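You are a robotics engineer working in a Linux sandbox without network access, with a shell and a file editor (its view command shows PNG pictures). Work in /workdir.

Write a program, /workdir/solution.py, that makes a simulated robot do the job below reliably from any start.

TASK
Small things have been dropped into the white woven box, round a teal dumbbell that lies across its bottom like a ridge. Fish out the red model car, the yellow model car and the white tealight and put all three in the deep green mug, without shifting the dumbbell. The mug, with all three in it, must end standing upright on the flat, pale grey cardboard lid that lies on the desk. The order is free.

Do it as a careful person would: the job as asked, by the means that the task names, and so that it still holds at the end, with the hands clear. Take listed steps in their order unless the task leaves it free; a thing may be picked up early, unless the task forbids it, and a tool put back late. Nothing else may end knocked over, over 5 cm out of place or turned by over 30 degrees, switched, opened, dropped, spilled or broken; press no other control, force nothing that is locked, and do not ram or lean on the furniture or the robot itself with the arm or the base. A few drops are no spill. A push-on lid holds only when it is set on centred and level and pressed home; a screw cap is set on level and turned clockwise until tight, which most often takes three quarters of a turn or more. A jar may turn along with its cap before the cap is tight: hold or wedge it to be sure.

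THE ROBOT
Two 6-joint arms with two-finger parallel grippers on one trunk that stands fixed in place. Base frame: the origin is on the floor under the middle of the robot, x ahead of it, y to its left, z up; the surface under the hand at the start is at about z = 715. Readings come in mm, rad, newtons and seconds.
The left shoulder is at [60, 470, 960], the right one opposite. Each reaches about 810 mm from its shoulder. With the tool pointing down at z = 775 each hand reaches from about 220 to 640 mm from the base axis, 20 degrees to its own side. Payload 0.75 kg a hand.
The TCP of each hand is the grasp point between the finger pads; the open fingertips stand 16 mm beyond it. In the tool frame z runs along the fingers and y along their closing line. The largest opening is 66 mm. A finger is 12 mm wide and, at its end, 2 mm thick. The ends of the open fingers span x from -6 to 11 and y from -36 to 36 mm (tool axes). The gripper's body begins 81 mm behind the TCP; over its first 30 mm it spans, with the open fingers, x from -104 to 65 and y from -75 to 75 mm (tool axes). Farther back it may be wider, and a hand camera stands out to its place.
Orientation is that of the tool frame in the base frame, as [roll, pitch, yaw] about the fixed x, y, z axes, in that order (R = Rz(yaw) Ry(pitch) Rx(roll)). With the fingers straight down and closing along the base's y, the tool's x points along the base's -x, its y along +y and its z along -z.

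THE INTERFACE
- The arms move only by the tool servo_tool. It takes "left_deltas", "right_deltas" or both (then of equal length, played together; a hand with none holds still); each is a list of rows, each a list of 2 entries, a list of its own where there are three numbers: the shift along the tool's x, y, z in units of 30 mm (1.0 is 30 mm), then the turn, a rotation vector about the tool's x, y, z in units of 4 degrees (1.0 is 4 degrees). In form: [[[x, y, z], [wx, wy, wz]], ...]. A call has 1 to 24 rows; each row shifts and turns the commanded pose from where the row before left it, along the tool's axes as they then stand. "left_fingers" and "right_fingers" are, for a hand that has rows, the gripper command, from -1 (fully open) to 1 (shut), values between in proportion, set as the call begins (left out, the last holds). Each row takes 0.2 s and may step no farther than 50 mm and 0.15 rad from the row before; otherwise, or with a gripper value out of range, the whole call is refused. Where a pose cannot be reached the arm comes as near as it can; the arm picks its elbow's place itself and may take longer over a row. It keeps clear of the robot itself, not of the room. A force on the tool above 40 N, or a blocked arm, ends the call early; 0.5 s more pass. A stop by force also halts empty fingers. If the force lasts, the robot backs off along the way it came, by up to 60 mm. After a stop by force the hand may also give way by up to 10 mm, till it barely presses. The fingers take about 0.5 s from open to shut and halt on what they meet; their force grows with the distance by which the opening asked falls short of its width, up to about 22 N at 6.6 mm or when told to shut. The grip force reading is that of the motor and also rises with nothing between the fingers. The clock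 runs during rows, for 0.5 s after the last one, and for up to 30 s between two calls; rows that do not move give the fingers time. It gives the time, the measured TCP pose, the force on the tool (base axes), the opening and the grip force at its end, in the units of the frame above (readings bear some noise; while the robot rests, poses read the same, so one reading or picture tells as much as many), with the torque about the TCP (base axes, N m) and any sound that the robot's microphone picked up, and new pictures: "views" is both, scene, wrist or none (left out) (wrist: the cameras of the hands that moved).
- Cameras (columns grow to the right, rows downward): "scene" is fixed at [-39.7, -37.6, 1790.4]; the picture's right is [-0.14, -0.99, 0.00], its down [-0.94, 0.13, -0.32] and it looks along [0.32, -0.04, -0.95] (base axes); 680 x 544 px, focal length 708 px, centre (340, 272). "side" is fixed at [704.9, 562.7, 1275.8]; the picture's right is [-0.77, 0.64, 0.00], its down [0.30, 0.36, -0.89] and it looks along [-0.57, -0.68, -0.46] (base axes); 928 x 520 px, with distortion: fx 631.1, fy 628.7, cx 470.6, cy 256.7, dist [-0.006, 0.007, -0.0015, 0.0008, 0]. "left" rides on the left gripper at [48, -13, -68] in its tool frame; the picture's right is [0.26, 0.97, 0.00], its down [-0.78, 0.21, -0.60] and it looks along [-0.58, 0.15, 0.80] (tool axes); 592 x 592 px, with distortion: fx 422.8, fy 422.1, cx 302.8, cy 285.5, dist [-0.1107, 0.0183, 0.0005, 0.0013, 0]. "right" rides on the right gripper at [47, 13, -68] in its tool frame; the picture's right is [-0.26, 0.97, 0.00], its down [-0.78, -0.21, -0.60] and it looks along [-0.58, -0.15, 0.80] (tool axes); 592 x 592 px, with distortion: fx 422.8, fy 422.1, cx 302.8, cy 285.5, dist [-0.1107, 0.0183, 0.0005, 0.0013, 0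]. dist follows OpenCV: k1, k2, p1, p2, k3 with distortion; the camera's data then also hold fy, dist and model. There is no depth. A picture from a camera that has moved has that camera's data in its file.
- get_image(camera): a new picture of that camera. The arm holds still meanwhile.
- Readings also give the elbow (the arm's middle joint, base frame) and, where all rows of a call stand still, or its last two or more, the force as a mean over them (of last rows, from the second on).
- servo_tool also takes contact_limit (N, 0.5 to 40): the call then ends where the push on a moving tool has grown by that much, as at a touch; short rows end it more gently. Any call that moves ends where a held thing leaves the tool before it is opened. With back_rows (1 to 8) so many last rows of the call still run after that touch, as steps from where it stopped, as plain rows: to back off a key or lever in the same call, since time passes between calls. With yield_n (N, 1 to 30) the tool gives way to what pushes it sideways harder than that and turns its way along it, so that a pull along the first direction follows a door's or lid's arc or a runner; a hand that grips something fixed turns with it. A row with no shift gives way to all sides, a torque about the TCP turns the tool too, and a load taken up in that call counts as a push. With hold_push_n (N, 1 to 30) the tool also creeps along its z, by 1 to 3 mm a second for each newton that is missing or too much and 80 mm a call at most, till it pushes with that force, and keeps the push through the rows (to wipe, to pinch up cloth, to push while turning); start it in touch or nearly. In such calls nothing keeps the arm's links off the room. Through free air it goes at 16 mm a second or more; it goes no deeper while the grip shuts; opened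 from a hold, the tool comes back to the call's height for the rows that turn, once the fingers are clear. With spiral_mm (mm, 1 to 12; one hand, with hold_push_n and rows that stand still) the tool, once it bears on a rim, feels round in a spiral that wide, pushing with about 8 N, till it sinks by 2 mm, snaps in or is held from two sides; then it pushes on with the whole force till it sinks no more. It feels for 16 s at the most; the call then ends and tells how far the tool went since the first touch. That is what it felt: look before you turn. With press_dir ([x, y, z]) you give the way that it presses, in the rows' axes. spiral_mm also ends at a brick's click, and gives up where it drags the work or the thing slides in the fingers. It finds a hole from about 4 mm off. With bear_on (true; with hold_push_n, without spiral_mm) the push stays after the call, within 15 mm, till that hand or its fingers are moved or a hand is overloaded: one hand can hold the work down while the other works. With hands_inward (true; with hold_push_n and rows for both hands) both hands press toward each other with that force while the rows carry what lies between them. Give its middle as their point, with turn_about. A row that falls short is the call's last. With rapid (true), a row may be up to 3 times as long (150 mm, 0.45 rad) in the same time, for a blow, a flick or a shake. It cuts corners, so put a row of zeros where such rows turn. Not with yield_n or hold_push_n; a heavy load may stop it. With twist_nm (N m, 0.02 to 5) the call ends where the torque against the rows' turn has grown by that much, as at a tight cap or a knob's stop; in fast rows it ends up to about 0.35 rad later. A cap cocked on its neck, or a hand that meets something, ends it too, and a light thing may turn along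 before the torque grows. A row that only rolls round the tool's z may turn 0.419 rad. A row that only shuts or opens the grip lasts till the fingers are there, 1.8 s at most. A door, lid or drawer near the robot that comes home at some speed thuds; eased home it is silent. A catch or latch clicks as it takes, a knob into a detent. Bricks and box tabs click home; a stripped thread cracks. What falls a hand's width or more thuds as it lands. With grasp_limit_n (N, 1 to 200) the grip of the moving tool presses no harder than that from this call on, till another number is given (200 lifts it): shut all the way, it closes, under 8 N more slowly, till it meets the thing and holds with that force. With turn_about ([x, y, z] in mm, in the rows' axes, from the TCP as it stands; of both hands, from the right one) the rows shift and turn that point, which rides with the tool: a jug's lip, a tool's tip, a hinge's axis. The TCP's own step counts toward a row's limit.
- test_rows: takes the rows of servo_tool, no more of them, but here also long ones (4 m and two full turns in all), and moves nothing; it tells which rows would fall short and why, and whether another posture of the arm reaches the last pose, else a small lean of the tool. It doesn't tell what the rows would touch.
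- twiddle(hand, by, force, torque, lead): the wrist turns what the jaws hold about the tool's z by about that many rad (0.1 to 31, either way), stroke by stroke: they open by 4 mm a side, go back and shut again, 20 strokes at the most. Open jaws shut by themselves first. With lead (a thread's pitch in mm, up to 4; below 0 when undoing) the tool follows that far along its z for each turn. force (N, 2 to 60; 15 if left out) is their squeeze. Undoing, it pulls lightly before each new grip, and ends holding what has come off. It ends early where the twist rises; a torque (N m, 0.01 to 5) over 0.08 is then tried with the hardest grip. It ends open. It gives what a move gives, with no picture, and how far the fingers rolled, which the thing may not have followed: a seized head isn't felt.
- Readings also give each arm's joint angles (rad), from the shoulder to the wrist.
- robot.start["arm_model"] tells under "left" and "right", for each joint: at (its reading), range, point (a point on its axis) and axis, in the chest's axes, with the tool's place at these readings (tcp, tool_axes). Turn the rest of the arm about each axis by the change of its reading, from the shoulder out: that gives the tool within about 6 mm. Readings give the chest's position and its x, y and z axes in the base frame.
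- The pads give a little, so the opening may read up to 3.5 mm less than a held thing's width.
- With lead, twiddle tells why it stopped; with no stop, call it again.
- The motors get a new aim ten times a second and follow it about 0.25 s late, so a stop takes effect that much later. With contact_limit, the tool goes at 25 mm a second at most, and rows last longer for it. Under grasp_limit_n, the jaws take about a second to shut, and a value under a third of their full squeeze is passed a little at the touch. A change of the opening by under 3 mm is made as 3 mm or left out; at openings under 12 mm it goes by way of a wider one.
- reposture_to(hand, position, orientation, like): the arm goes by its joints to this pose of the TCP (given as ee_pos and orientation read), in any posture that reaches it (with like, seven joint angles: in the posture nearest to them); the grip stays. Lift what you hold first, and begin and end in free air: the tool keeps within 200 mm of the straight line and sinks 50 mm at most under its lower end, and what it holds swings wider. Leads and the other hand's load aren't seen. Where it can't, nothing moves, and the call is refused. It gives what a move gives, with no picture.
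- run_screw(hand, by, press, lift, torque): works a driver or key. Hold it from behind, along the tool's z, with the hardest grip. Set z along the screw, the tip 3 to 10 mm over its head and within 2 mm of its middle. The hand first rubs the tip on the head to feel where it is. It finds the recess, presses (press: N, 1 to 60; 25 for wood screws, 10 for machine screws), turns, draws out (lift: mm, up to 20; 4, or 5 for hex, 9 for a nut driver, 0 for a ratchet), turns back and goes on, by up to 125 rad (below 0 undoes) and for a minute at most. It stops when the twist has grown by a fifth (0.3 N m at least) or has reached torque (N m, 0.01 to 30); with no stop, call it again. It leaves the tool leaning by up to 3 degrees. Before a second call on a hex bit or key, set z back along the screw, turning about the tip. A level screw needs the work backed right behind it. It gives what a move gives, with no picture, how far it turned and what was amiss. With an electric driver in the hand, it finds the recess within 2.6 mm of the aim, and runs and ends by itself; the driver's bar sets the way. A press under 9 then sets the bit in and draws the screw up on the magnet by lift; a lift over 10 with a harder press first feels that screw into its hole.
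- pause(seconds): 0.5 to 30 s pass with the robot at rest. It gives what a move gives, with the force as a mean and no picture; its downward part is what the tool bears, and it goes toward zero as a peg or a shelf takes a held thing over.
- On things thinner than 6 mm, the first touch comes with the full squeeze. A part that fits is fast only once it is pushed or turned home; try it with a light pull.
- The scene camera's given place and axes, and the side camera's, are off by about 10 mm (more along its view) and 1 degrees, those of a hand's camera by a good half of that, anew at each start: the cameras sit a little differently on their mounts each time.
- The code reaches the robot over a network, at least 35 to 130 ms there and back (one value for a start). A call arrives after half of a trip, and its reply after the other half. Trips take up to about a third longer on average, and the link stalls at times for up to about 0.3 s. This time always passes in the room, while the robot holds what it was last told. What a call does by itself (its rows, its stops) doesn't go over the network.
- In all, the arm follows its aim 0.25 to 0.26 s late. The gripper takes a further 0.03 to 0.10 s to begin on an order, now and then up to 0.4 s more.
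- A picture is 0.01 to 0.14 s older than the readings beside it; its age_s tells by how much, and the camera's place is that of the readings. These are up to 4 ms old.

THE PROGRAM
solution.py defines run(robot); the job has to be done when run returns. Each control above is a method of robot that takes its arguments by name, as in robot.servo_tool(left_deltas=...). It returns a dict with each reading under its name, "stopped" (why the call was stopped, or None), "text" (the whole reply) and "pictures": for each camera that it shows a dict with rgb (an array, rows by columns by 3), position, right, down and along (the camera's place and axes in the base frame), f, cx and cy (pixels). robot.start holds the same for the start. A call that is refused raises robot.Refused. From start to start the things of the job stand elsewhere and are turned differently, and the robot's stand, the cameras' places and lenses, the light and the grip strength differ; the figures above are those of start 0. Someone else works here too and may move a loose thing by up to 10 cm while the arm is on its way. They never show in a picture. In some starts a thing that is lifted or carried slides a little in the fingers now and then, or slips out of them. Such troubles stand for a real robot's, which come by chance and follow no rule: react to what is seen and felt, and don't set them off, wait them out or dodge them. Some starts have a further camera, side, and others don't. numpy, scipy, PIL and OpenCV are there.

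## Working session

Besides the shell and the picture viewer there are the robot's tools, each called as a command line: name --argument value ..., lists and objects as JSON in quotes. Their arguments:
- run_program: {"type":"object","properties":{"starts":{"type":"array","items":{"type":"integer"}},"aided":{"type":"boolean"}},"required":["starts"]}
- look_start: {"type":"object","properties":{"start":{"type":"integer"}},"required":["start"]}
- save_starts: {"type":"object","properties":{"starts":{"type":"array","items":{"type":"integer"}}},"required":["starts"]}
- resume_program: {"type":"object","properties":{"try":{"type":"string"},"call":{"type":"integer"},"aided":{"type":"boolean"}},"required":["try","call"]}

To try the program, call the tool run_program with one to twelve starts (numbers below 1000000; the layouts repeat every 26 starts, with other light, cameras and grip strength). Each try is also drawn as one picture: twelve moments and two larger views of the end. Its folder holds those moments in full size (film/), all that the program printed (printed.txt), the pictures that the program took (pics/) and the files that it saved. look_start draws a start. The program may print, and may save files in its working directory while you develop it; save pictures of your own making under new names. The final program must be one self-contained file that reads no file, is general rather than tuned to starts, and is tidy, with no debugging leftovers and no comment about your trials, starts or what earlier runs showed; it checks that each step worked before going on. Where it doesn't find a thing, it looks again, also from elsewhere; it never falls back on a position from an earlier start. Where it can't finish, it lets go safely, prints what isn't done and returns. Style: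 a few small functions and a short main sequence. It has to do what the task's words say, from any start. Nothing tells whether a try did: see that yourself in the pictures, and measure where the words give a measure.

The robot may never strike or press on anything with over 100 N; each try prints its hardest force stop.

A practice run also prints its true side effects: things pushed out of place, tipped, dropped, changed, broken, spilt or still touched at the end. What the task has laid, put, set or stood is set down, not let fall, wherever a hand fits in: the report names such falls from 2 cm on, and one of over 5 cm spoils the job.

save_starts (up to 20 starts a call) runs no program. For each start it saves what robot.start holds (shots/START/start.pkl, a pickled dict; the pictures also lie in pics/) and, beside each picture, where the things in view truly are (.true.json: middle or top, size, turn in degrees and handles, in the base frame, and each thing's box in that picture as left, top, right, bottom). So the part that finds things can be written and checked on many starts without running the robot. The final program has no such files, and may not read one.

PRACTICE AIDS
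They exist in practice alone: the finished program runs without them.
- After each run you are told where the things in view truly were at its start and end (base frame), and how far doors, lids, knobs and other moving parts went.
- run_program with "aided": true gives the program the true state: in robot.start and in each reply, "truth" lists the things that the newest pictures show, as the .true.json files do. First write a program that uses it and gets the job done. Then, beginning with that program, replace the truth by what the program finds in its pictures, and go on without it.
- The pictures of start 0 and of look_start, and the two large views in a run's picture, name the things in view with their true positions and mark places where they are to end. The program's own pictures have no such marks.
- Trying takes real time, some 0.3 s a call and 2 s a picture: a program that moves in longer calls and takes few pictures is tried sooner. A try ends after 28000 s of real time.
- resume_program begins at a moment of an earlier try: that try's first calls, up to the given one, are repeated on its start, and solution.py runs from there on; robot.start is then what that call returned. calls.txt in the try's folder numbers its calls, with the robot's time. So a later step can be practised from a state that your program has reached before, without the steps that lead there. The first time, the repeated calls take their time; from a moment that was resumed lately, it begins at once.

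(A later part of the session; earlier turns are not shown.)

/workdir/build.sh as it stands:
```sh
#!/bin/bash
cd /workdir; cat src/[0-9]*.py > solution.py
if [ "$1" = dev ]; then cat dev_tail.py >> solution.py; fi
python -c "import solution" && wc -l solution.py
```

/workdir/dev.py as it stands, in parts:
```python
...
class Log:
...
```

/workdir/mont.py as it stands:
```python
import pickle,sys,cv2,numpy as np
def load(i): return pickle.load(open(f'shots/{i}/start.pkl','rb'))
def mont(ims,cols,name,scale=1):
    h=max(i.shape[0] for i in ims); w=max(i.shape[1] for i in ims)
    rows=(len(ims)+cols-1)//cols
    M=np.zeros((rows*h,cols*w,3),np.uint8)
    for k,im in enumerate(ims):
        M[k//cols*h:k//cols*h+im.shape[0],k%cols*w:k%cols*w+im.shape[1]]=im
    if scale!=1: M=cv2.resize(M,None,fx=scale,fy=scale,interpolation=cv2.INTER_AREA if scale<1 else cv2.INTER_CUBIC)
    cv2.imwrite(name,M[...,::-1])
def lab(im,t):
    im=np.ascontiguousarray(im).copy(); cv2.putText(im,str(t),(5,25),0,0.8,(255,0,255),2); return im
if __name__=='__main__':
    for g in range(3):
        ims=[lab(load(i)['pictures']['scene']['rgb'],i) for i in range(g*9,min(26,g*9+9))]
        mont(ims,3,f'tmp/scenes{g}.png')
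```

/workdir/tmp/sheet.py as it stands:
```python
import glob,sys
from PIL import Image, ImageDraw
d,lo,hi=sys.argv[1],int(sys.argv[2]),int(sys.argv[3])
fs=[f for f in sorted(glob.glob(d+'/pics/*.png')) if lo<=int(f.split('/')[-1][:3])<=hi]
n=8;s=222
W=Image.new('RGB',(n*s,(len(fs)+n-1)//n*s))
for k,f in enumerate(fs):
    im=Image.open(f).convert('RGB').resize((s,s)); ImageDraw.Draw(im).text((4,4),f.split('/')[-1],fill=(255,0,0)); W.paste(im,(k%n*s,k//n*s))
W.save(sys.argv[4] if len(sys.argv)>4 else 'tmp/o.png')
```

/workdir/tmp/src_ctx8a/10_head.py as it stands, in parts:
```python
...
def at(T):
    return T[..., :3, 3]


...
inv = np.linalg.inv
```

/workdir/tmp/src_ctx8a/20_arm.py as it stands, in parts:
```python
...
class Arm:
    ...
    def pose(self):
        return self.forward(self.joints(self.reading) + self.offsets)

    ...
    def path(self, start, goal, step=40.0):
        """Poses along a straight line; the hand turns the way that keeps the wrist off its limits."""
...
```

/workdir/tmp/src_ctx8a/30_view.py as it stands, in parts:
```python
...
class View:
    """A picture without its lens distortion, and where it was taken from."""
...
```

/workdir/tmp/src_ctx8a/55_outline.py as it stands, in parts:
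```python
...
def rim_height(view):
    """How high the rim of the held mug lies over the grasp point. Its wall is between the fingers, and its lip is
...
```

```bash
cd /workdir; cat runs/034_start*/printed.txt; head -5 runs/034_start30030/calls.txt | cut -c1-250; for s in 30030 30034 30037 30040; do echo == $s; grep -n "fingers\|hold_push\|stopp" runs/034_start$s/calls.txt | sed 's/deltas.*\]\]//' | cut -c1-120 | awk '{printf "%s | ", $0} END {print ""}' | cut -c1-2600; done
```

```text
1 1.6 s servo_tool
2 6.2 s servo_tool
3 7.7 s servo_tool
4 11.7 s servo_tool
5 11.8 s get_image
== 30030

== 30034

== 30037

== 30040
```

View /workdir/runs/034_start30030/film.png

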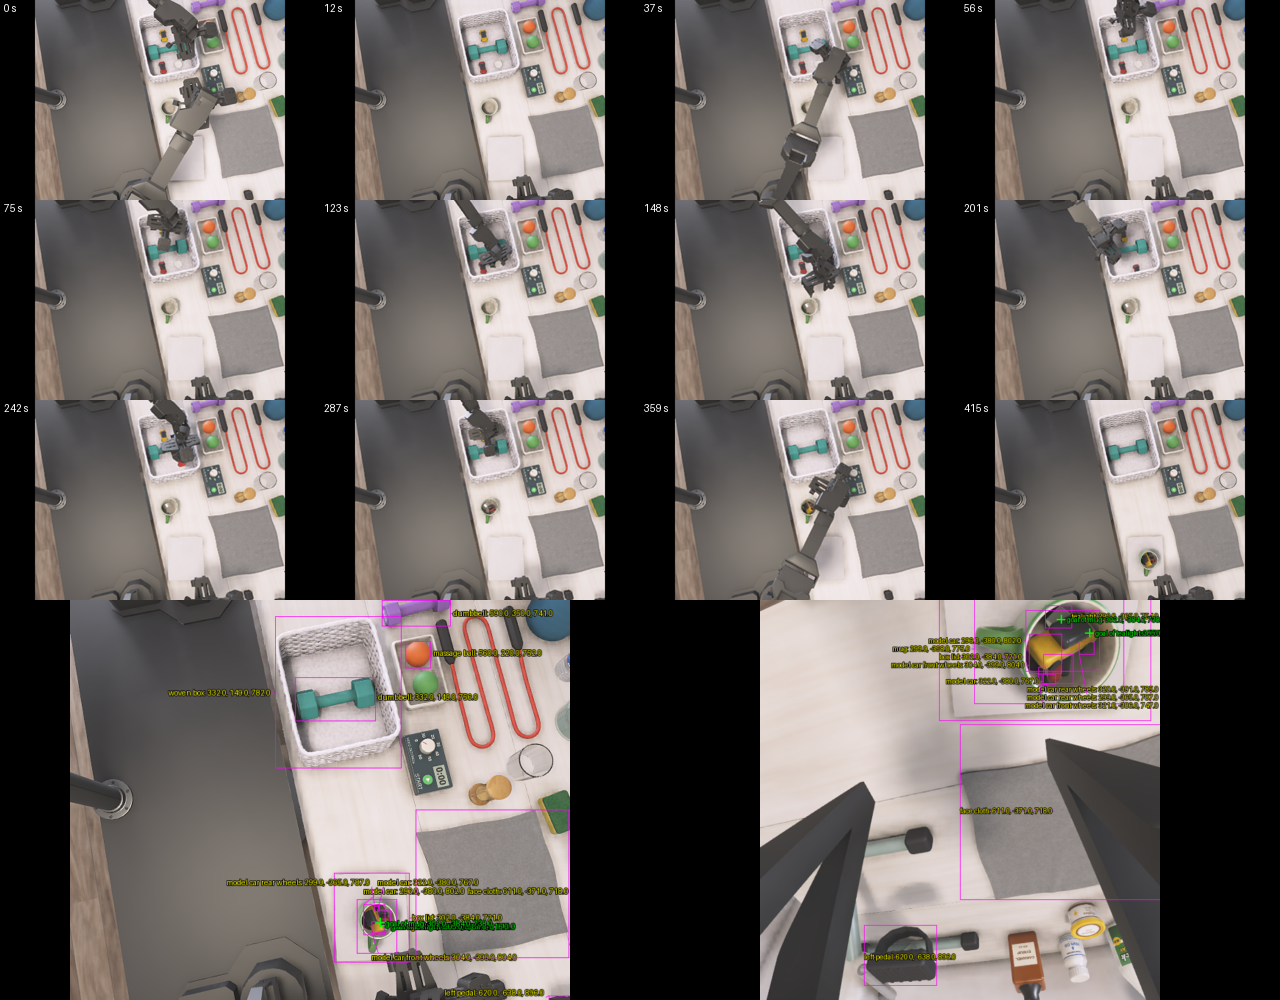

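```bash
cd /workdir && ls runs/034_start30030/film; python - <<'EOF'
import cv2,glob,numpy as np
F=sorted(glob.glob('/workdir/runs/034_start30030/film/*scene*.png')) or sorted(glob.glob('/workdir/runs/034_start30030/film/*.png'))
I=[cv2.imread(f,0).astype(np.float32) for f in F]
print([i.shape for i in I][:2])
for f,i in zip(F,I):
    if i.shape!=I[1].shape: continue
    o=[]
    for (x,y) in((305,150),(320,195),(360,200),(420,185),(425,140),(330,135)):
        t=I[1][y-14:y+14,x-14:x+14]; s=i[y-20:y+20,x-20:x+20]
        r=cv2.matchTemplate(cv2.resize(s,None,fx=8,fy=8,interpolation=cv2.INTER_CUBIC),cv2.resize(t,None,fx=8,fy=8,interpolation=cv2.INTER_CUBIC),cv2.TM_CCOEFF_NORMED)
        _,m,_,l=cv2.minMaxLoc(r); o.append('(%+.1f %+.1f)'%((l[0]-48)/8,(l[1]-48)/8) if m>.9 else '     -     ')
    print(f.split('/')[-1],*o)
EOF
awk '{printf "%s:%s%s ", $1,int($2),substr($4,1,1)}' runs/034_start30030/calls.txt | cut -c1-2200
```

```text
00_0s.png
01_12s.png
02_37s.png
03_56s.png
04_75s.png
05_123s.png
06_148s.png
07_201s.png
08_242s.png
09_287s.png
10_359s.png
11_415s.png
[(400, 640), (400, 640)]
00_0s.png (+0.0 +0.0) (+0.0 +0.0)      -           -      (+0.0 +0.0) (+0.0 +0.0)
01_12s.png (+0.0 +0.0) (+0.0 +0.0) (+0.0 +0.0) (+0.0 +0.0) (+0.0 +0.0) (+0.0 +0.0)
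02_37s.png (+0.0 -0.2) (+0.0 +0.2)      -      (-0.1 +0.0)      -      (-0.1 +0.0)
03_56s.png (+0.1 -0.2) (+0.0 +0.2) (-0.4 -0.5) (+0.0 +0.0) (+0.0 +0.0) (-0.1 +0.0)
04_75s.png (+0.1 -0.2) (+0.0 +0.2) (-0.4 -0.5) (+0.0 +0.0) (+0.0 +0.0) (-0.1 +0.0)
05_123s.png (+0.2 -0.1) (+0.0 +0.2) (-0.4 -0.5) (+0.0 +0.0) (+0.0 +0.0)      -     
06_148s.png (+0.2 -0.1) (-1.1 +0.2) (+0.0 +0.0) (+0.0 +0.0) (+0.0 +0.0)      -     
07_201s.png (+0.1 -0.2) (+1.0 -1.5) (-0.2 -0.4) (+0.0 +0.0) (+0.0 +0.0)      -     
08_242s.png (+1.2 +0.4) (+1.0 -1.5) (-0.1 -0.4) (+0.0 +0.0) (+0.0 +0.0)      -     
09_287s.png (+1.1 +0.5) (+0.6 -1.6)      -      (+0.0 +0.0) (+0.0 +0.0)      -     
10_359s.png (+1.4 +0.4) (+1.8 -1.1)      -           -      (+0.2 +0.0)      -     
11_415s.png (+1.4 +0.5)      -           -      (+0.0 +0.0) (+0.0 +0.0)      -     
1:1s 2:6s 3:7s 4:11s 5:11g 6:16s 7:16g 8:18s 9:18g 10:22s 11:22g 12:24s 13:24g 14:27s 15:27g 16:31s 17:31g 18:34s 19:34g 20:37s 21:37g 22:39s 23:39g 24:42s 25:42g 26:44s 27:44g 28:50s 29:53s 30:53g 31:56s 32:56g 33:59s 34:59g 35:61s 36:61g 37:64s 38:64g 39:69s 40:69g 41:73s 42:73g 43:75s 44:75g 45:77s 46:78g 47:80s 48:80g 49:83s 50:83g 51:110s 52:112s 53:114s 54:115s 55:117s 56:117g 57:118s 58:119s 59:120s 60:121s 61:123s 62:124s 63:126s 64:126g 65:128s 66:129s 67:129g 68:130s 69:131s 70:132s 71:133s 72:134s 73:135s 74:135g 75:137s 76:138s 77:140s 78:141s 79:141g 80:144s 81:144g 82:148s 83:148g 84:154s 85:154g 86:159s 87:159g 88:164s 89:165g 90:170s 91:171s 92:171g 93:176s 94:176g 95:189s 96:191s 97:191s 98:193s 99:193g 100:195s 101:197s 102:198s 103:198g 104:200s 105:200g 106:204s 107:204g 108:208s 109:208g 110:210s 111:210g 112:213s 113:214g 114:218s 115:218g 116:222s 117:222g 118:228s 119:229s 120:230s 121:232s 122:233s 123:233g 124:234s 125:235s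 126:236s 127:238s 128:239s 129:241s 130:241g 131:247s 132:249s 133:250s 134:250g 135:251s 136:253s 137:254s 138:254g 139:256s 140:258s 141:259s 142:261s 143:261g 144:262s 145:262g 146:268s 147:272s 148:272g 149:275s 150:275g 151:281s 152:282s 153:283s 154:285s 155:286s 156:286g 157:287s 158:288s 159:289s 160:291s 161:292s 162:294s 163:294g 164:297s 165:298s 166:299s 167:299g 168:301s 169:302s 170:303s 171:304s 172:304s 173:305s 174:306g 175:307s 176:309s 177:311s 178:315s 179:315g 180:318s 181:318g 182:320s 183:320g 184:326s 185:329s 186:329g 187:335s 188:336s 189:337g 190:339s 191:340g 192:343s 193:343g 194:346s 195:346g 196:350s 197:350g 198:353s 199:353g 200:359s 201:363s 202:365s 203:366s 204:366s 205:368s 206:368g 207:369s 208:370s 209:371s 210:373s 211:373g 212:374s 213:375s 214:375g 215:376s 216:376g 217:378s 218:378g 219:379s 220:379g 221:380s 222:380g 223:382s 224:382g 225:384s 226:384g 227:385s 228:385g 229:386s 230:387s 231:388s 232:389s 233:391s 234:392s 235:394s 236:396s 237:396g 238:401s 239:401g 240:403s 241:403g 242:406s 243:406g 244:407s 245:413s 246:414s 
```

```bash
cd /workdir && cat > solution.py <<'EOF'
def run(robot):
    s = robot.start
    print({k: s.get(k) for k in ("time_s", "left_ee_pos", "left_gripper_width", "left_wrist_force")})
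    for cam in ("scene", "left"):
        r = robot.get_image(camera=cam)
        print([(t["name"], t["centre"]) for t in r["truth"] if t["name"] in ("woven box", "dumbbell", "model car", "tealight")])
EOF
python tmp/sheet.py runs/034_start30030 51 165
```

```text
(no output)
```

View /workdir/tmp/o.png

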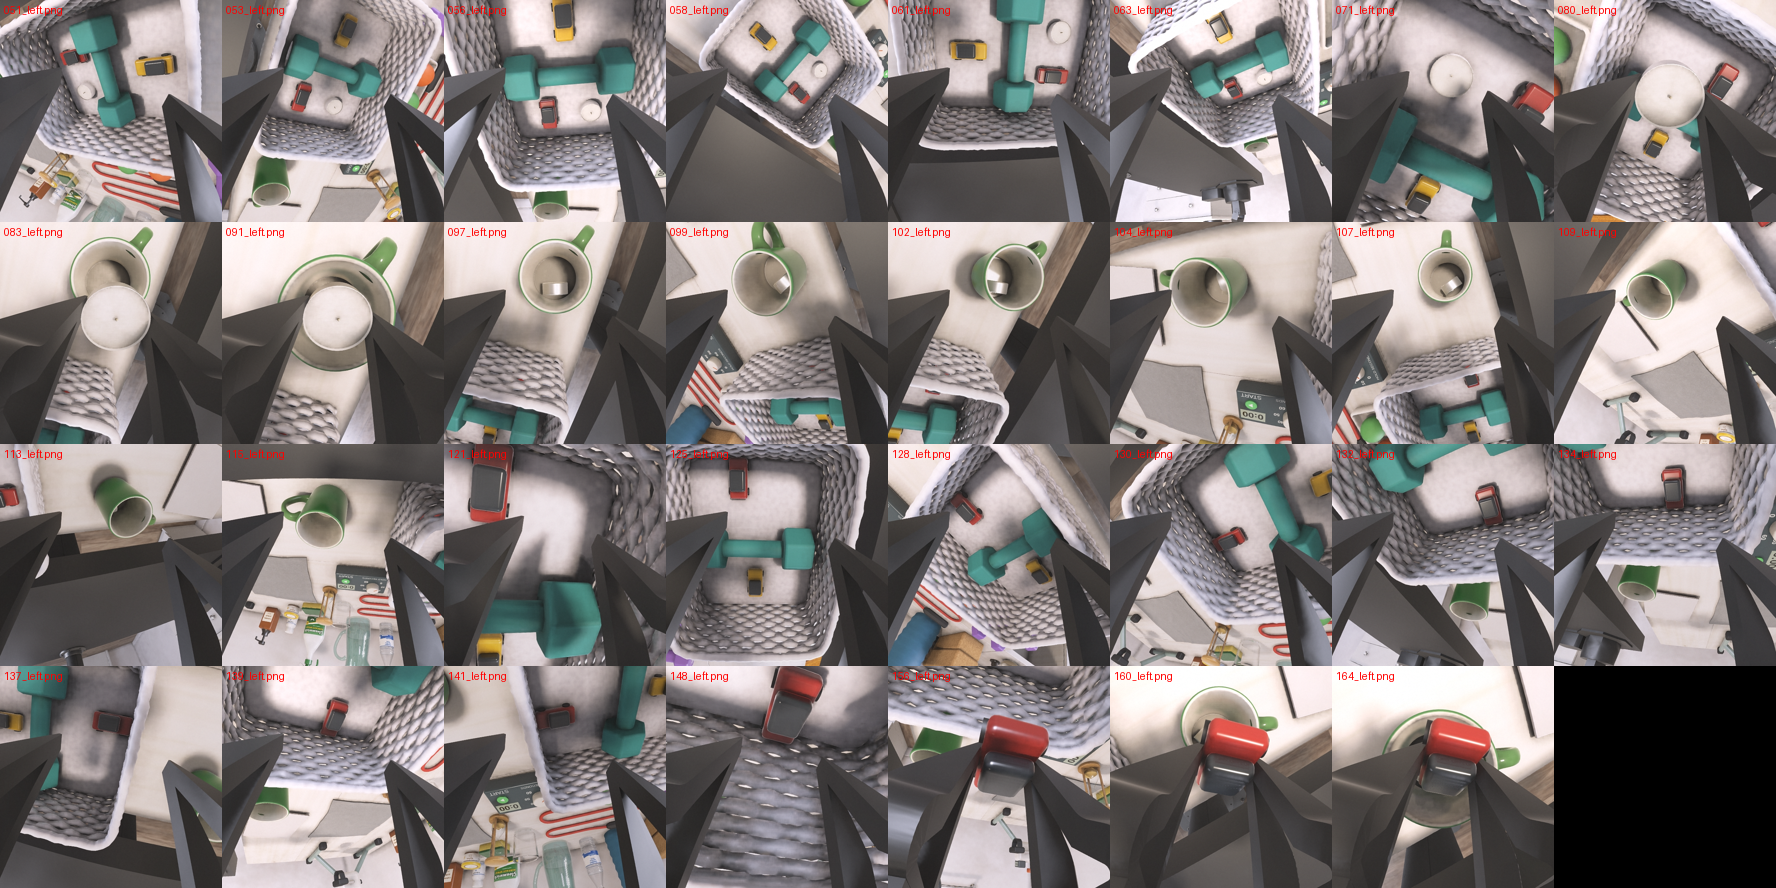

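resume_program --try "runs/034_start30030" --call 123 --aided true

```text
start 30030: the program ran to its end; ended at 233 s after 2 calls; force stops 0; side effects: none; picture: runs/035_start30030/film.png
truly, at the start (base frame, mm): model car middle [330.0, 230.0, 738.0], turned -90.0 degrees; mug middle [268.0, -151.0, 762.0], turned -110.0 degrees; model car middle [290.0, 70.0, 738.0], turned -90.0 degrees; tealight middle [370.0, 70.0, 731.0], turned -90.0 degrees; box lid middle [302.0, -384.0, 721.0], turned -11.0 degrees; dumbbell middle [330.0, 150.0, 756.0], turned 0.0 degrees; woven box middle [330.0, 150.0, 782.0], turned -90.0 degrees; model car front wheels middle [290.0, 51.0, 729.0], turned to -0.0 degrees (shut 0.0, open 360.0); model car rear wheels middle [290.0, 89.0, 729.0], turned to -0.0 degrees (shut 0.0, open 360.0); model car front wheels middle [330.0, 211.0, 729.0], turned to -0.0 degrees (shut 0.0, open 360.0); timer dial middle [524.0, -16.0, 759.0], turned to 0.0 degrees (shut 0.0, open 270.0); model car rear wheels middle [330.0, 249.0, 729.0], turned to -0.0 degrees (shut 0.0, open 360.0); massage ball middle [560.0, 140.0, 752.0], turned -90.0 degrees; start key middle [507.0, -95.0, 751.0], slid to -0.0 (shut 0.0, open 2.0); stretch timer middle [520.0, -50.0, 733.0], turned -90.0 degrees; massage ball middle [560.0, 220.0, 752.0], turned -90.0 degrees
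truly, at the end (base frame, mm): model car middle [330.0, 230.0, 738.0], turned -90.0 degrees; mug middle [268.0, -151.0, 762.0], turned -110.0 degrees; model car middle [357.0, 41.0, 738.0], turned -90.0 degrees; tealight middle [270.0, -120.0, 741.0], turned -162.0 degrees; box lid middle [302.0, -384.0, 721.0], turned -11.0 degrees; dumbbell middle [330.0, 150.0, 756.0], turned 0.0 degrees; model car rear wheels middle [357.0, 60.0, 729.0], turned to 228.4 degrees (shut 0.0, open 360.0); model car front wheels middle [357.0, 22.0, 729.0], turned to 253.6 degrees (shut 0.0, open 360.0); woven box middle [330.0, 150.0, 782.0], turned -90.0 degrees; timer dial middle [524.0, -16.0, 759.0], turned to 0.0 degrees (shut 0.0, open 270.0); stretch timer middle [520.0, -50.0, 733.0], turned -90.0 degrees; start key middle [507.0, -95.0, 751.0], slid to -0.0 (shut 0.0, open 2.0); massage ball middle [560.0, 140.0, 752.0], turned -90.0 degrees; ball tray middle [560.0, 180.0, 730.0], turned -90.0 degrees; massage ball middle [560.0, 220.0, 752.0], turned -90.0 degrees; hourglass middle [635.0, -155.0, 777.0], turned -90.0 degrees
truly, parts that move: model car front wheels turns from 0 (shut) to 360 (open) degrees: -0 at the start, -0.3 to -0 on the way, -0.3 at the end; model car rear wheels turns from 0 (shut) to 360 (open) degrees: -0 at the start, -0.3 to -0 on the way, -0.3 at the end; model car front wheels turns from 0 (shut) to 360 (open) degrees: -0 at the start, -0.1 to -0 on the way, -0.1 at the end; timer dial turns from 0 (shut) to 270 (open) degrees: 0 at the start, 0 to 0 on the way, 0 at the end; model car rear wheels turns from 0 (shut) to 360 (open) degrees: -0 at the start, -0.1 to -0 on the way, -0.1 at the end; start key slides from 0 (shut) to 2 (open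) mm: -0 at the start, -0 to -0 on the way, -0 at the end; model car rear wheels turns from 0 (shut) to 360 (open) degrees: -0 at the start, -0.3 to 228.4 on the way, 228.4 at the end; model car front wheels turns from 0 (shut) to 360 (open) degrees: -0 at the start, -0 to 253.6 on the way, 253.6 at the end
{'time_s': 233.1, 'left_ee_pos': [357.2, 41.9, 790.2], 'left_gripper_width': 48.9, 'left_wrist_force': [2.4, 0.0, 5.2]}
[('model car', [330.0, 230.0, 738.0]), ('model car', [357.0, 41.0, 738.0]), ('tealight', [270.0, -120.0, 741.0]), ('dumbbell', [330.0, 150.0, 756.0]), ('woven box', [330.0, 150.0, 782.0])]
[('model car', [330.0, 230.0, 738.0]), ('model car', [357.0, 41.0, 738.0]), ('tealight', [270.0, -120.0, 741.0]), ('dumbbell', [330.0, 150.0, 756.0]), ('woven box', [330.0, 150.0, 782.0])]
```

resume_program --try "runs/034_start30030" --call 126 --aided true

```text
start 30030: the program ran to its end; ended at 237 s after 2 calls; force stops 0; side effects: woven box is still touched; picture: runs/036_start30030/film.png
truly, at the start (base frame, mm): model car middle [330.0, 230.0, 738.0], turned -90.0 degrees; mug middle [268.0, -151.0, 762.0], turned -110.0 degrees; model car middle [290.0, 70.0, 738.0], turned -90.0 degrees; tealight middle [370.0, 70.0, 731.0], turned -90.0 degrees; box lid middle [302.0, -384.0, 721.0], turned -11.0 degrees; dumbbell middle [330.0, 150.0, 756.0], turned 0.0 degrees; woven box middle [330.0, 150.0, 782.0], turned -90.0 degrees; model car front wheels middle [290.0, 51.0, 729.0], turned to -0.0 degrees (shut 0.0, open 360.0); model car rear wheels middle [290.0, 89.0, 729.0], turned to -0.0 degrees (shut 0.0, open 360.0); model car front wheels middle [330.0, 211.0, 729.0], turned to -0.0 degrees (shut 0.0, open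 360.0); timer dial middle [524.0, -16.0, 759.0], turned to 0.0 degrees (shut 0.0, open 270.0); model car rear wheels middle [330.0, 249.0, 729.0], turned to -0.0 degrees (shut 0.0, open 360.0); massage ball middle [560.0, 140.0, 752.0], turned -90.0 degrees; start key middle [507.0, -95.0, 751.0], slid to -0.0 (shut 0.0, open 2.0); stretch timer middle [520.0, -50.0, 733.0], turned -90.0 degrees; massage ball middle [560.0, 220.0, 752.0], turned -90.0 degrees
truly, at the end (base frame, mm): model car middle [330.0, 230.0, 738.0], turned -90.0 degrees; mug middle [268.0, -151.0, 762.0], turned -110.0 degrees; model car middle [357.0, 41.0, 738.0], turned -90.0 degrees; tealight middle [270.0, -120.0, 741.0], turned -162.0 degrees; box lid middle [302.0, -384.0, 721.0], turned -11.0 degrees; dumbbell middle [330.0, 150.0, 756.0], turned 0.0 degrees; model car rear wheels middle [357.0, 60.0, 729.0], turned to 228.4 degrees (shut 0.0, open 360.0); model car front wheels middle [357.0, 22.0, 729.0], turned to 253.6 degrees (shut 0.0, open 360.0); woven box middle [330.0, 150.0, 782.0], turned -90.0 degrees; timer dial middle [524.0, -16.0, 759.0], turned to 0.0 degrees (shut 0.0, open 270.0); stretch timer middle [520.0, -50.0, 733.0], turned -90.0 degrees; start key middle [507.0, -95.0, 751.0], slid to -0.0 (shut 0.0, open 2.0); massage ball middle [560.0, 140.0, 752.0], turned -90.0 degrees; ball tray middle [560.0, 180.0, 730.0], turned -90.0 degrees; massage ball middle [560.0, 220.0, 752.0], turned -90.0 degrees; hourglass middle [635.0, -155.0, 777.0], turned -90.0 degrees
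truly, parts that move: model car front wheels turns from 0 (shut) to 360 (open) degrees: -0 at the start, -0 to -0 on the way, -0 at the end; model car rear wheels turns from 0 (shut) to 360 (open) degrees: -0 at the start, -0 to -0 on the way, -0 at the end; model car front wheels turns from 0 (shut) to 360 (open) degrees: -0 at the start, -0 to -0 on the way, -0 at the end; timer dial turns from 0 (shut) to 270 (open) degrees: 0 at the start, 0 to 0 on the way, 0 at the end; model car rear wheels turns from 0 (shut) to 360 (open) degrees: -0 at the start, -0 to -0 on the way, -0 at the end; start key slides from 0 (shut) to 2 (open) mm: -0 at the start, -0 to -0 on the way, -0 at the end; model car rear wheels turns from 0 (shut) to 360 (open) degrees: 228.4 at the start, 228.4 to 228.4 on the way, 228.4 at the end; model car front wheels turns from 0 (shut) to 360 (open) degrees: 253.6 at the start, 253.6 to 253.6 on the way, 253.6 at the end
{'time_s': 236.5, 'left_ee_pos': [356.0, 43.2, 743.6], 'left_gripper_width': 49.2, 'left_wrist_force': [-1.3, 3.9, 10.3]}
[('model car', [330.0, 230.0, 738.0]), ('model car', [357.0, 41.0, 738.0]), ('tealight', [270.0, -120.0, 741.0]), ('dumbbell', [330.0, 150.0, 756.0]), ('woven box', [330.0, 150.0, 782.0])]
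[('model car', [330.0, 230.0, 738.0]), ('model car', [357.0, 41.0, 738.0]), ('tealight', [270.0, -120.0, 741.0]), ('dumbbell', [330.0, 150.0, 756.0]), ('woven box', [330.0, 150.0, 782.0])]
```

resume_program --try "runs/034_start30030" --call 130 --aided true

```text
start 30030: the program ran to its end; ended at 242 s after 2 calls; force stops 0; side effects: toy car is still touched; picture: runs/037_start30030/film.png
truly, at the start (base frame, mm): model car middle [330.0, 230.0, 738.0], turned -90.0 degrees; mug middle [268.0, -151.0, 762.0], turned -110.0 degrees; model car middle [290.0, 70.0, 738.0], turned -90.0 degrees; tealight middle [370.0, 70.0, 731.0], turned -90.0 degrees; box lid middle [302.0, -384.0, 721.0], turned -11.0 degrees; dumbbell middle [330.0, 150.0, 756.0], turned 0.0 degrees; woven box middle [330.0, 150.0, 782.0], turned -90.0 degrees; model car front wheels middle [290.0, 51.0, 729.0], turned to -0.0 degrees (shut 0.0, open 360.0); model car rear wheels middle [290.0, 89.0, 729.0], turned to -0.0 degrees (shut 0.0, open 360.0); model car front wheels middle [330.0, 211.0, 729.0], turned to -0.0 degrees (shut 0.0, open 360.0); timer dial middle [524.0, -16.0, 759.0], turned to 0.0 degrees (shut 0.0, open 270.0); model car rear wheels middle [330.0, 249.0, 729.0], turned to -0.0 degrees (shut 0.0, open 360.0); massage ball middle [560.0, 140.0, 752.0], turned -90.0 degrees; start key middle [507.0, -95.0, 751.0], slid to -0.0 (shut 0.0, open 2.0); stretch timer middle [520.0, -50.0, 733.0], turned -90.0 degrees; massage ball middle [560.0, 220.0, 752.0], turned -90.0 degrees
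truly, at the end (base frame, mm): model car middle [331.0, 230.0, 738.0], turned -90.0 degrees; mug middle [268.0, -151.0, 762.0], turned -110.0 degrees; model car middle [358.0, 44.0, 905.0], turned -89.0 degrees; tealight middle [270.0, -120.0, 741.0], turned -162.0 degrees; box lid middle [302.0, -384.0, 721.0], turned -11.0 degrees; dumbbell middle [332.0, 149.0, 756.0], turned 0.0 degrees; model car rear wheels middle [357.0, 64.0, 896.0], turned to 231.9 degrees (shut 0.0, open 360.0); model car front wheels middle [358.0, 26.0, 895.0], turned to 253.0 degrees (shut 0.0, open 360.0); woven box middle [332.0, 149.0, 782.0], turned -90.0 degrees; timer dial middle [524.0, -16.0, 759.0], turned to 0.0 degrees (shut 0.0, open 270.0); stretch timer middle [520.0, -50.0, 733.0], turned -90.0 degrees; start key middle [507.0, -95.0, 751.0], slid to -0.0 (shut 0.0, open 2.0); massage ball middle [560.0, 140.0, 752.0], turned -90.0 degrees; ball tray middle [560.0, 180.0, 730.0], turned -90.0 degrees; massage ball middle [560.0, 220.0, 752.0], turned -90.0 degrees; hourglass middle [635.0, -155.0, 777.0], turned -90.0 degrees
truly, parts that move: model car front wheels turns from 0 (shut) to 360 (open) degrees: -0 at the start, -0 to -0 on the way, -0 at the end; model car rear wheels turns from 0 (shut) to 360 (open) degrees: -0 at the start, -0 to -0 on the way, -0 at the end; model car front wheels turns from 0 (shut) to 360 (open) degrees: -0 at the start, -0 to -0 on the way, -0 at the end; timer dial turns from 0 (shut) to 270 (open) degrees: 0 at the start, 0 to 0 on the way, 0 at the end; model car rear wheels turns from 0 (shut) to 360 (open) degrees: -0 at the start, -0 to -0 on the way, -0 at the end; start key slides from 0 (shut) to 2 (open) mm: -0 at the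 start, -0 to -0 on the way, -0 at the end; model car rear wheels turns from 0 (shut) to 360 (open) degrees: 228.4 at the start, 228.4 to 231.9 on the way, 231.9 at the end; model car front wheels turns from 0 (shut) to 360 (open) degrees: 253.6 at the start, 253 to 253.6 on the way, 253 at the end
{'time_s': 241.7, 'left_ee_pos': [357.6, 44.3, 910.7], 'left_gripper_width': 26.7, 'left_wrist_force': [0.0, 1.9, -10.4]}
[('model car', [331.0, 230.0, 738.0]), ('model car', [358.0, 45.0, 905.0]), ('tealight', [270.0, -120.0, 741.0]), ('dumbbell', [332.0, 149.0, 756.0]), ('woven box', [332.0, 149.0, 782.0])]
[('model car', [331.0, 230.0, 738.0]), ('model car', [358.0, 44.0, 905.0]), ('tealight', [270.0, -120.0, 741.0]), ('dumbbell', [332.0, 149.0, 756.0]), ('woven box', [332.0, 149.0, 782.0])]
```

```bash
cd /workdir && ./build.sh && cmp solution.py tmp/solution_clean_run034.py && echo restored && python - <<'EOF'
import cv2,glob,numpy as np
rows=[]
for s in (30034,30037,30040):
    F=[f for f in sorted(glob.glob(f'/workdir/runs/034_start{s}/pics/*.png')) if int(f.split('/')[-1][:3])>=68 and 'scene' not in f and 'side' not in f]
    ims=[]
    for f in F:
        im=cv2.resize(cv2.imread(f),(112,112),interpolation=cv2.INTER_AREA); n=f.split('/')[-1]
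        cv2.putText(im,n[:5],(2,11),0,0.38,(0,0,255),1); ims.append(im)
    while len(ims)%17: ims.append(np.zeros((112,112,3),np.uint8))
    rows+= [np.hstack(ims[i:i+17]) for i in range(0,len(ims),17)]+[np.full((8,17*112,3),255,np.uint8)]
    print(s,len(F))
cv2.imwrite('/workdir/tmp/o.png',np.vstack(rows))
EOF
```

```text
1378 solution.py
restored
30034 70
30037 58
30040 65
```

View /workdir/tmp/o.png

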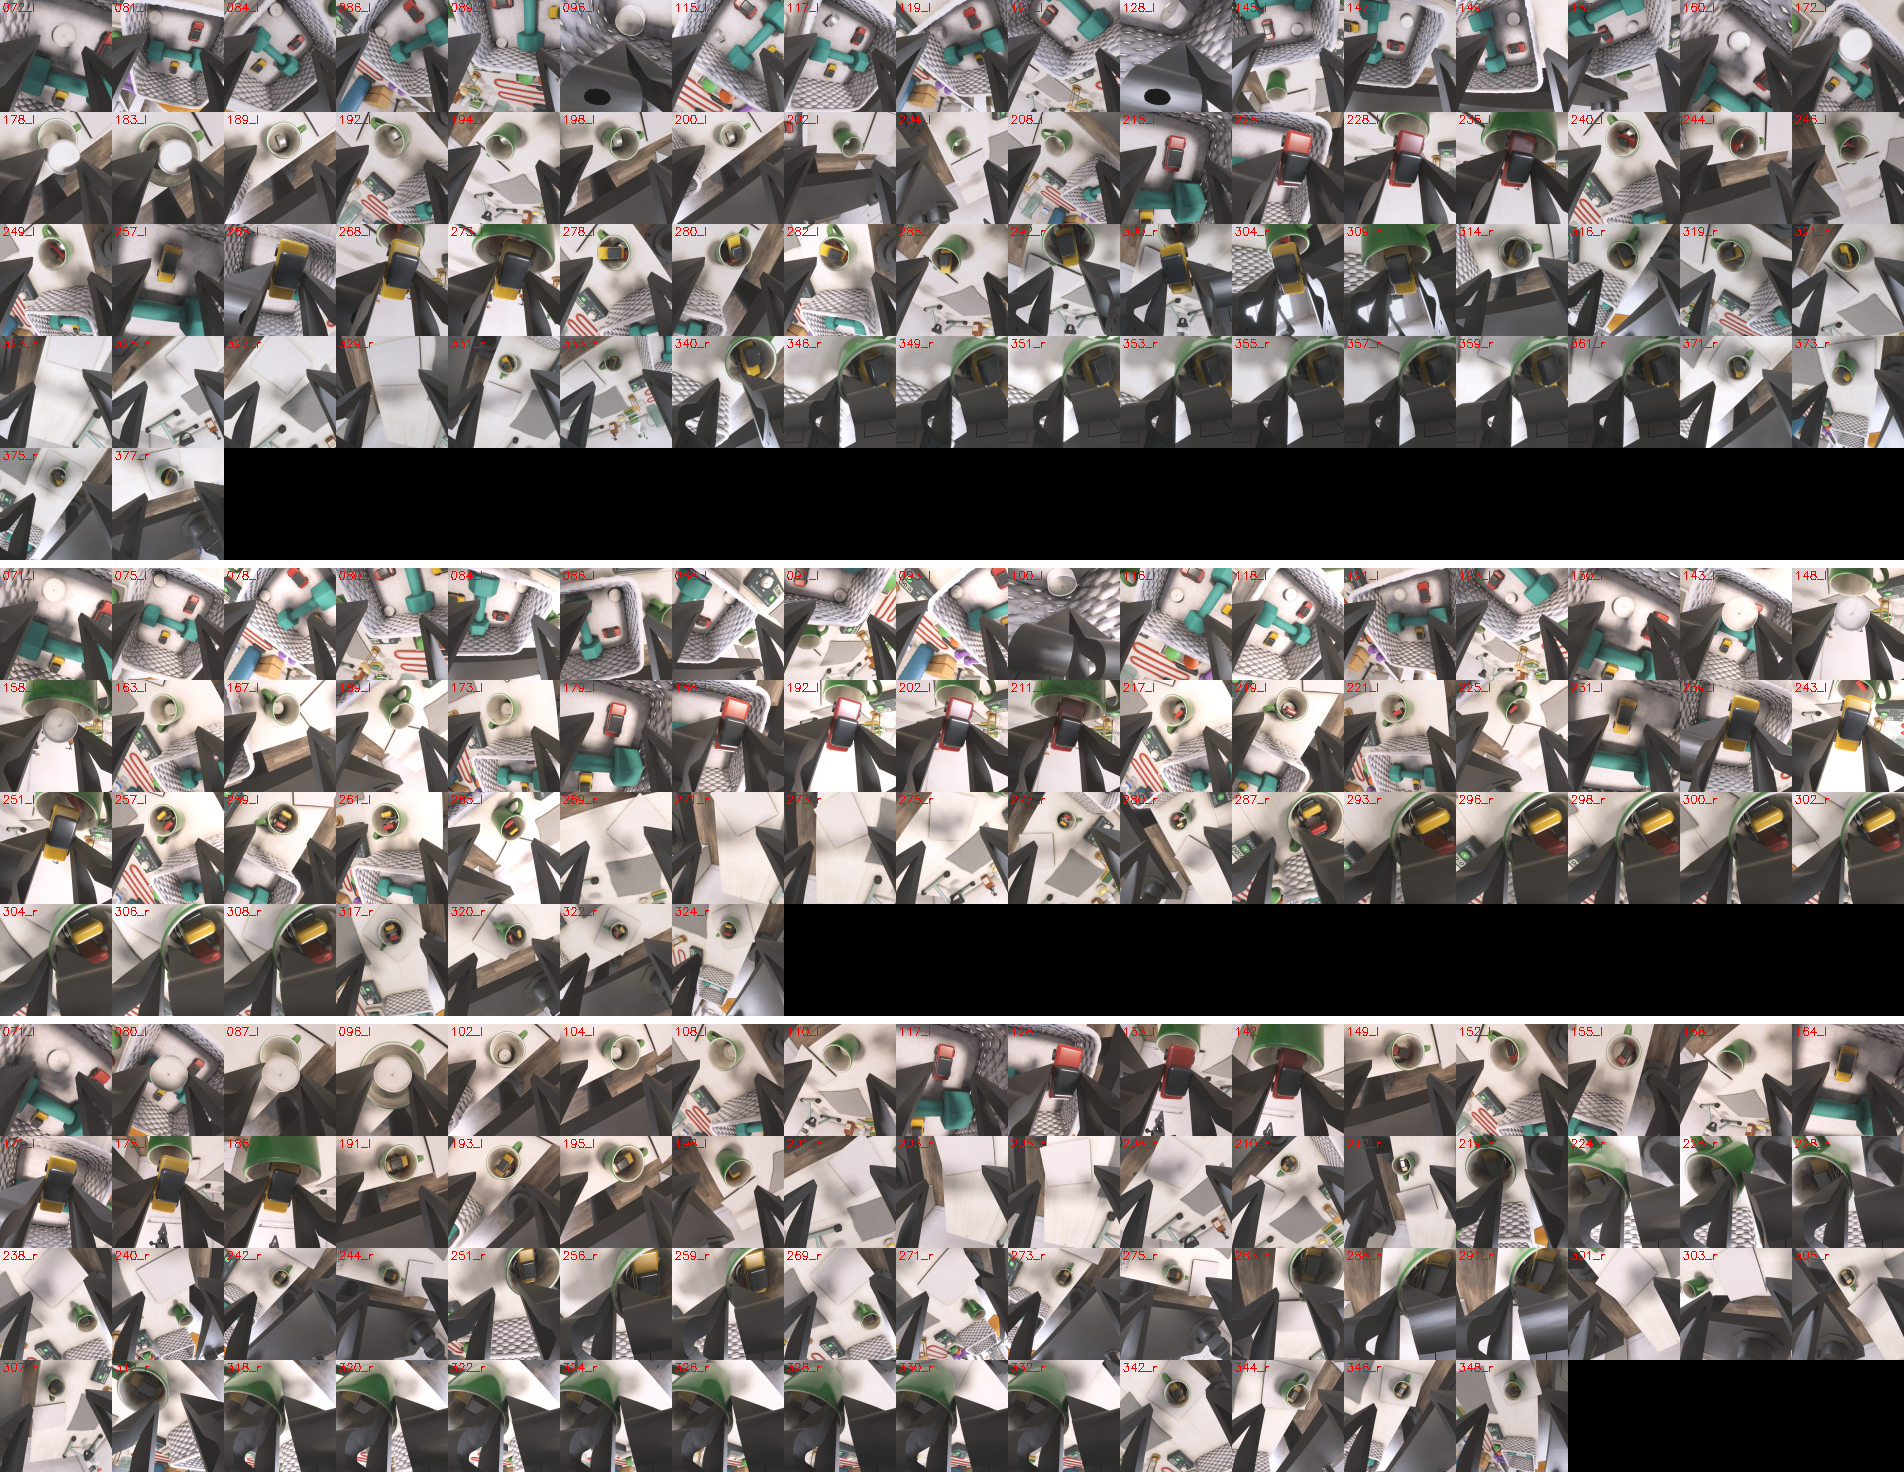

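```bash
cd /workdir && cat > tmp/carrypics.py <<'EOF'
import sys; sys.path.insert(0,'/workdir')
from dev import *
d=sys.argv[1]; L=Log(32,730031); arm=L.arms['right']; arm.mount=arm.nominal_mount; out=[]
for n in sys.argv[2:]:
    f=f'{d}/pics/{n}_right.png'; p=json.load(open(f[:-3]+'json')); p['rgb']=cv2.imread(f)[:,:,::-1]
    v=View(p); v.arm=arm; h=rim_height(v); tool=v.pose@inv(arm.mount)
    print(n,h,at(tool),'lean',np.degrees(np.arcsin(tool[2,:2])))
    im=cv2.resize(v.rgb[:,:,::-1],(440,440)); cv2.putText(im,f'{n} h={h}',(4,430),0,0.7,(0,0,255),2); out.append(im)
while len(out)%4: out.append(0*out[0])
cv2.imwrite('tmp/o.png',np.vstack([np.hstack(out[i:i+4]) for i in range(0,len(out),4)]))
EOF
python tmp/carrypics.py runs/034_start30040 224 226 228 256 259 288 291 318 320 332
```

```text
224 14 [ 273.3 -169.7  792.9] lean [ 3.4 -0. ]
226 0 [ 273.  -169.1  828. ] lean [ 3.3 -0.2]
228 -3 [ 278.2 -207.4  839.8] lean [3.6 0.3]
256 12 [ 351.4 -195.7  793.9] lean [3.  0.9]
259 -5 [ 350.4 -196.9  827.2] lean [3.3 1.2]
288 18 [ 282.5 -214.4  796.3] lean [-4.1 -1.8]
291 -1 [ 282.6 -216.5  827.7] lean [-4.9 -2.1]
318 8 [ 281.6 -169.2  794.4] lean [-3.8 -2.5]
320 13 [ 281.7 -168.3  827.1] lean [-3.5 -2.4]
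332 14 [ 306.7 -371.   829.1] lean [-3.5 -0.4]
```

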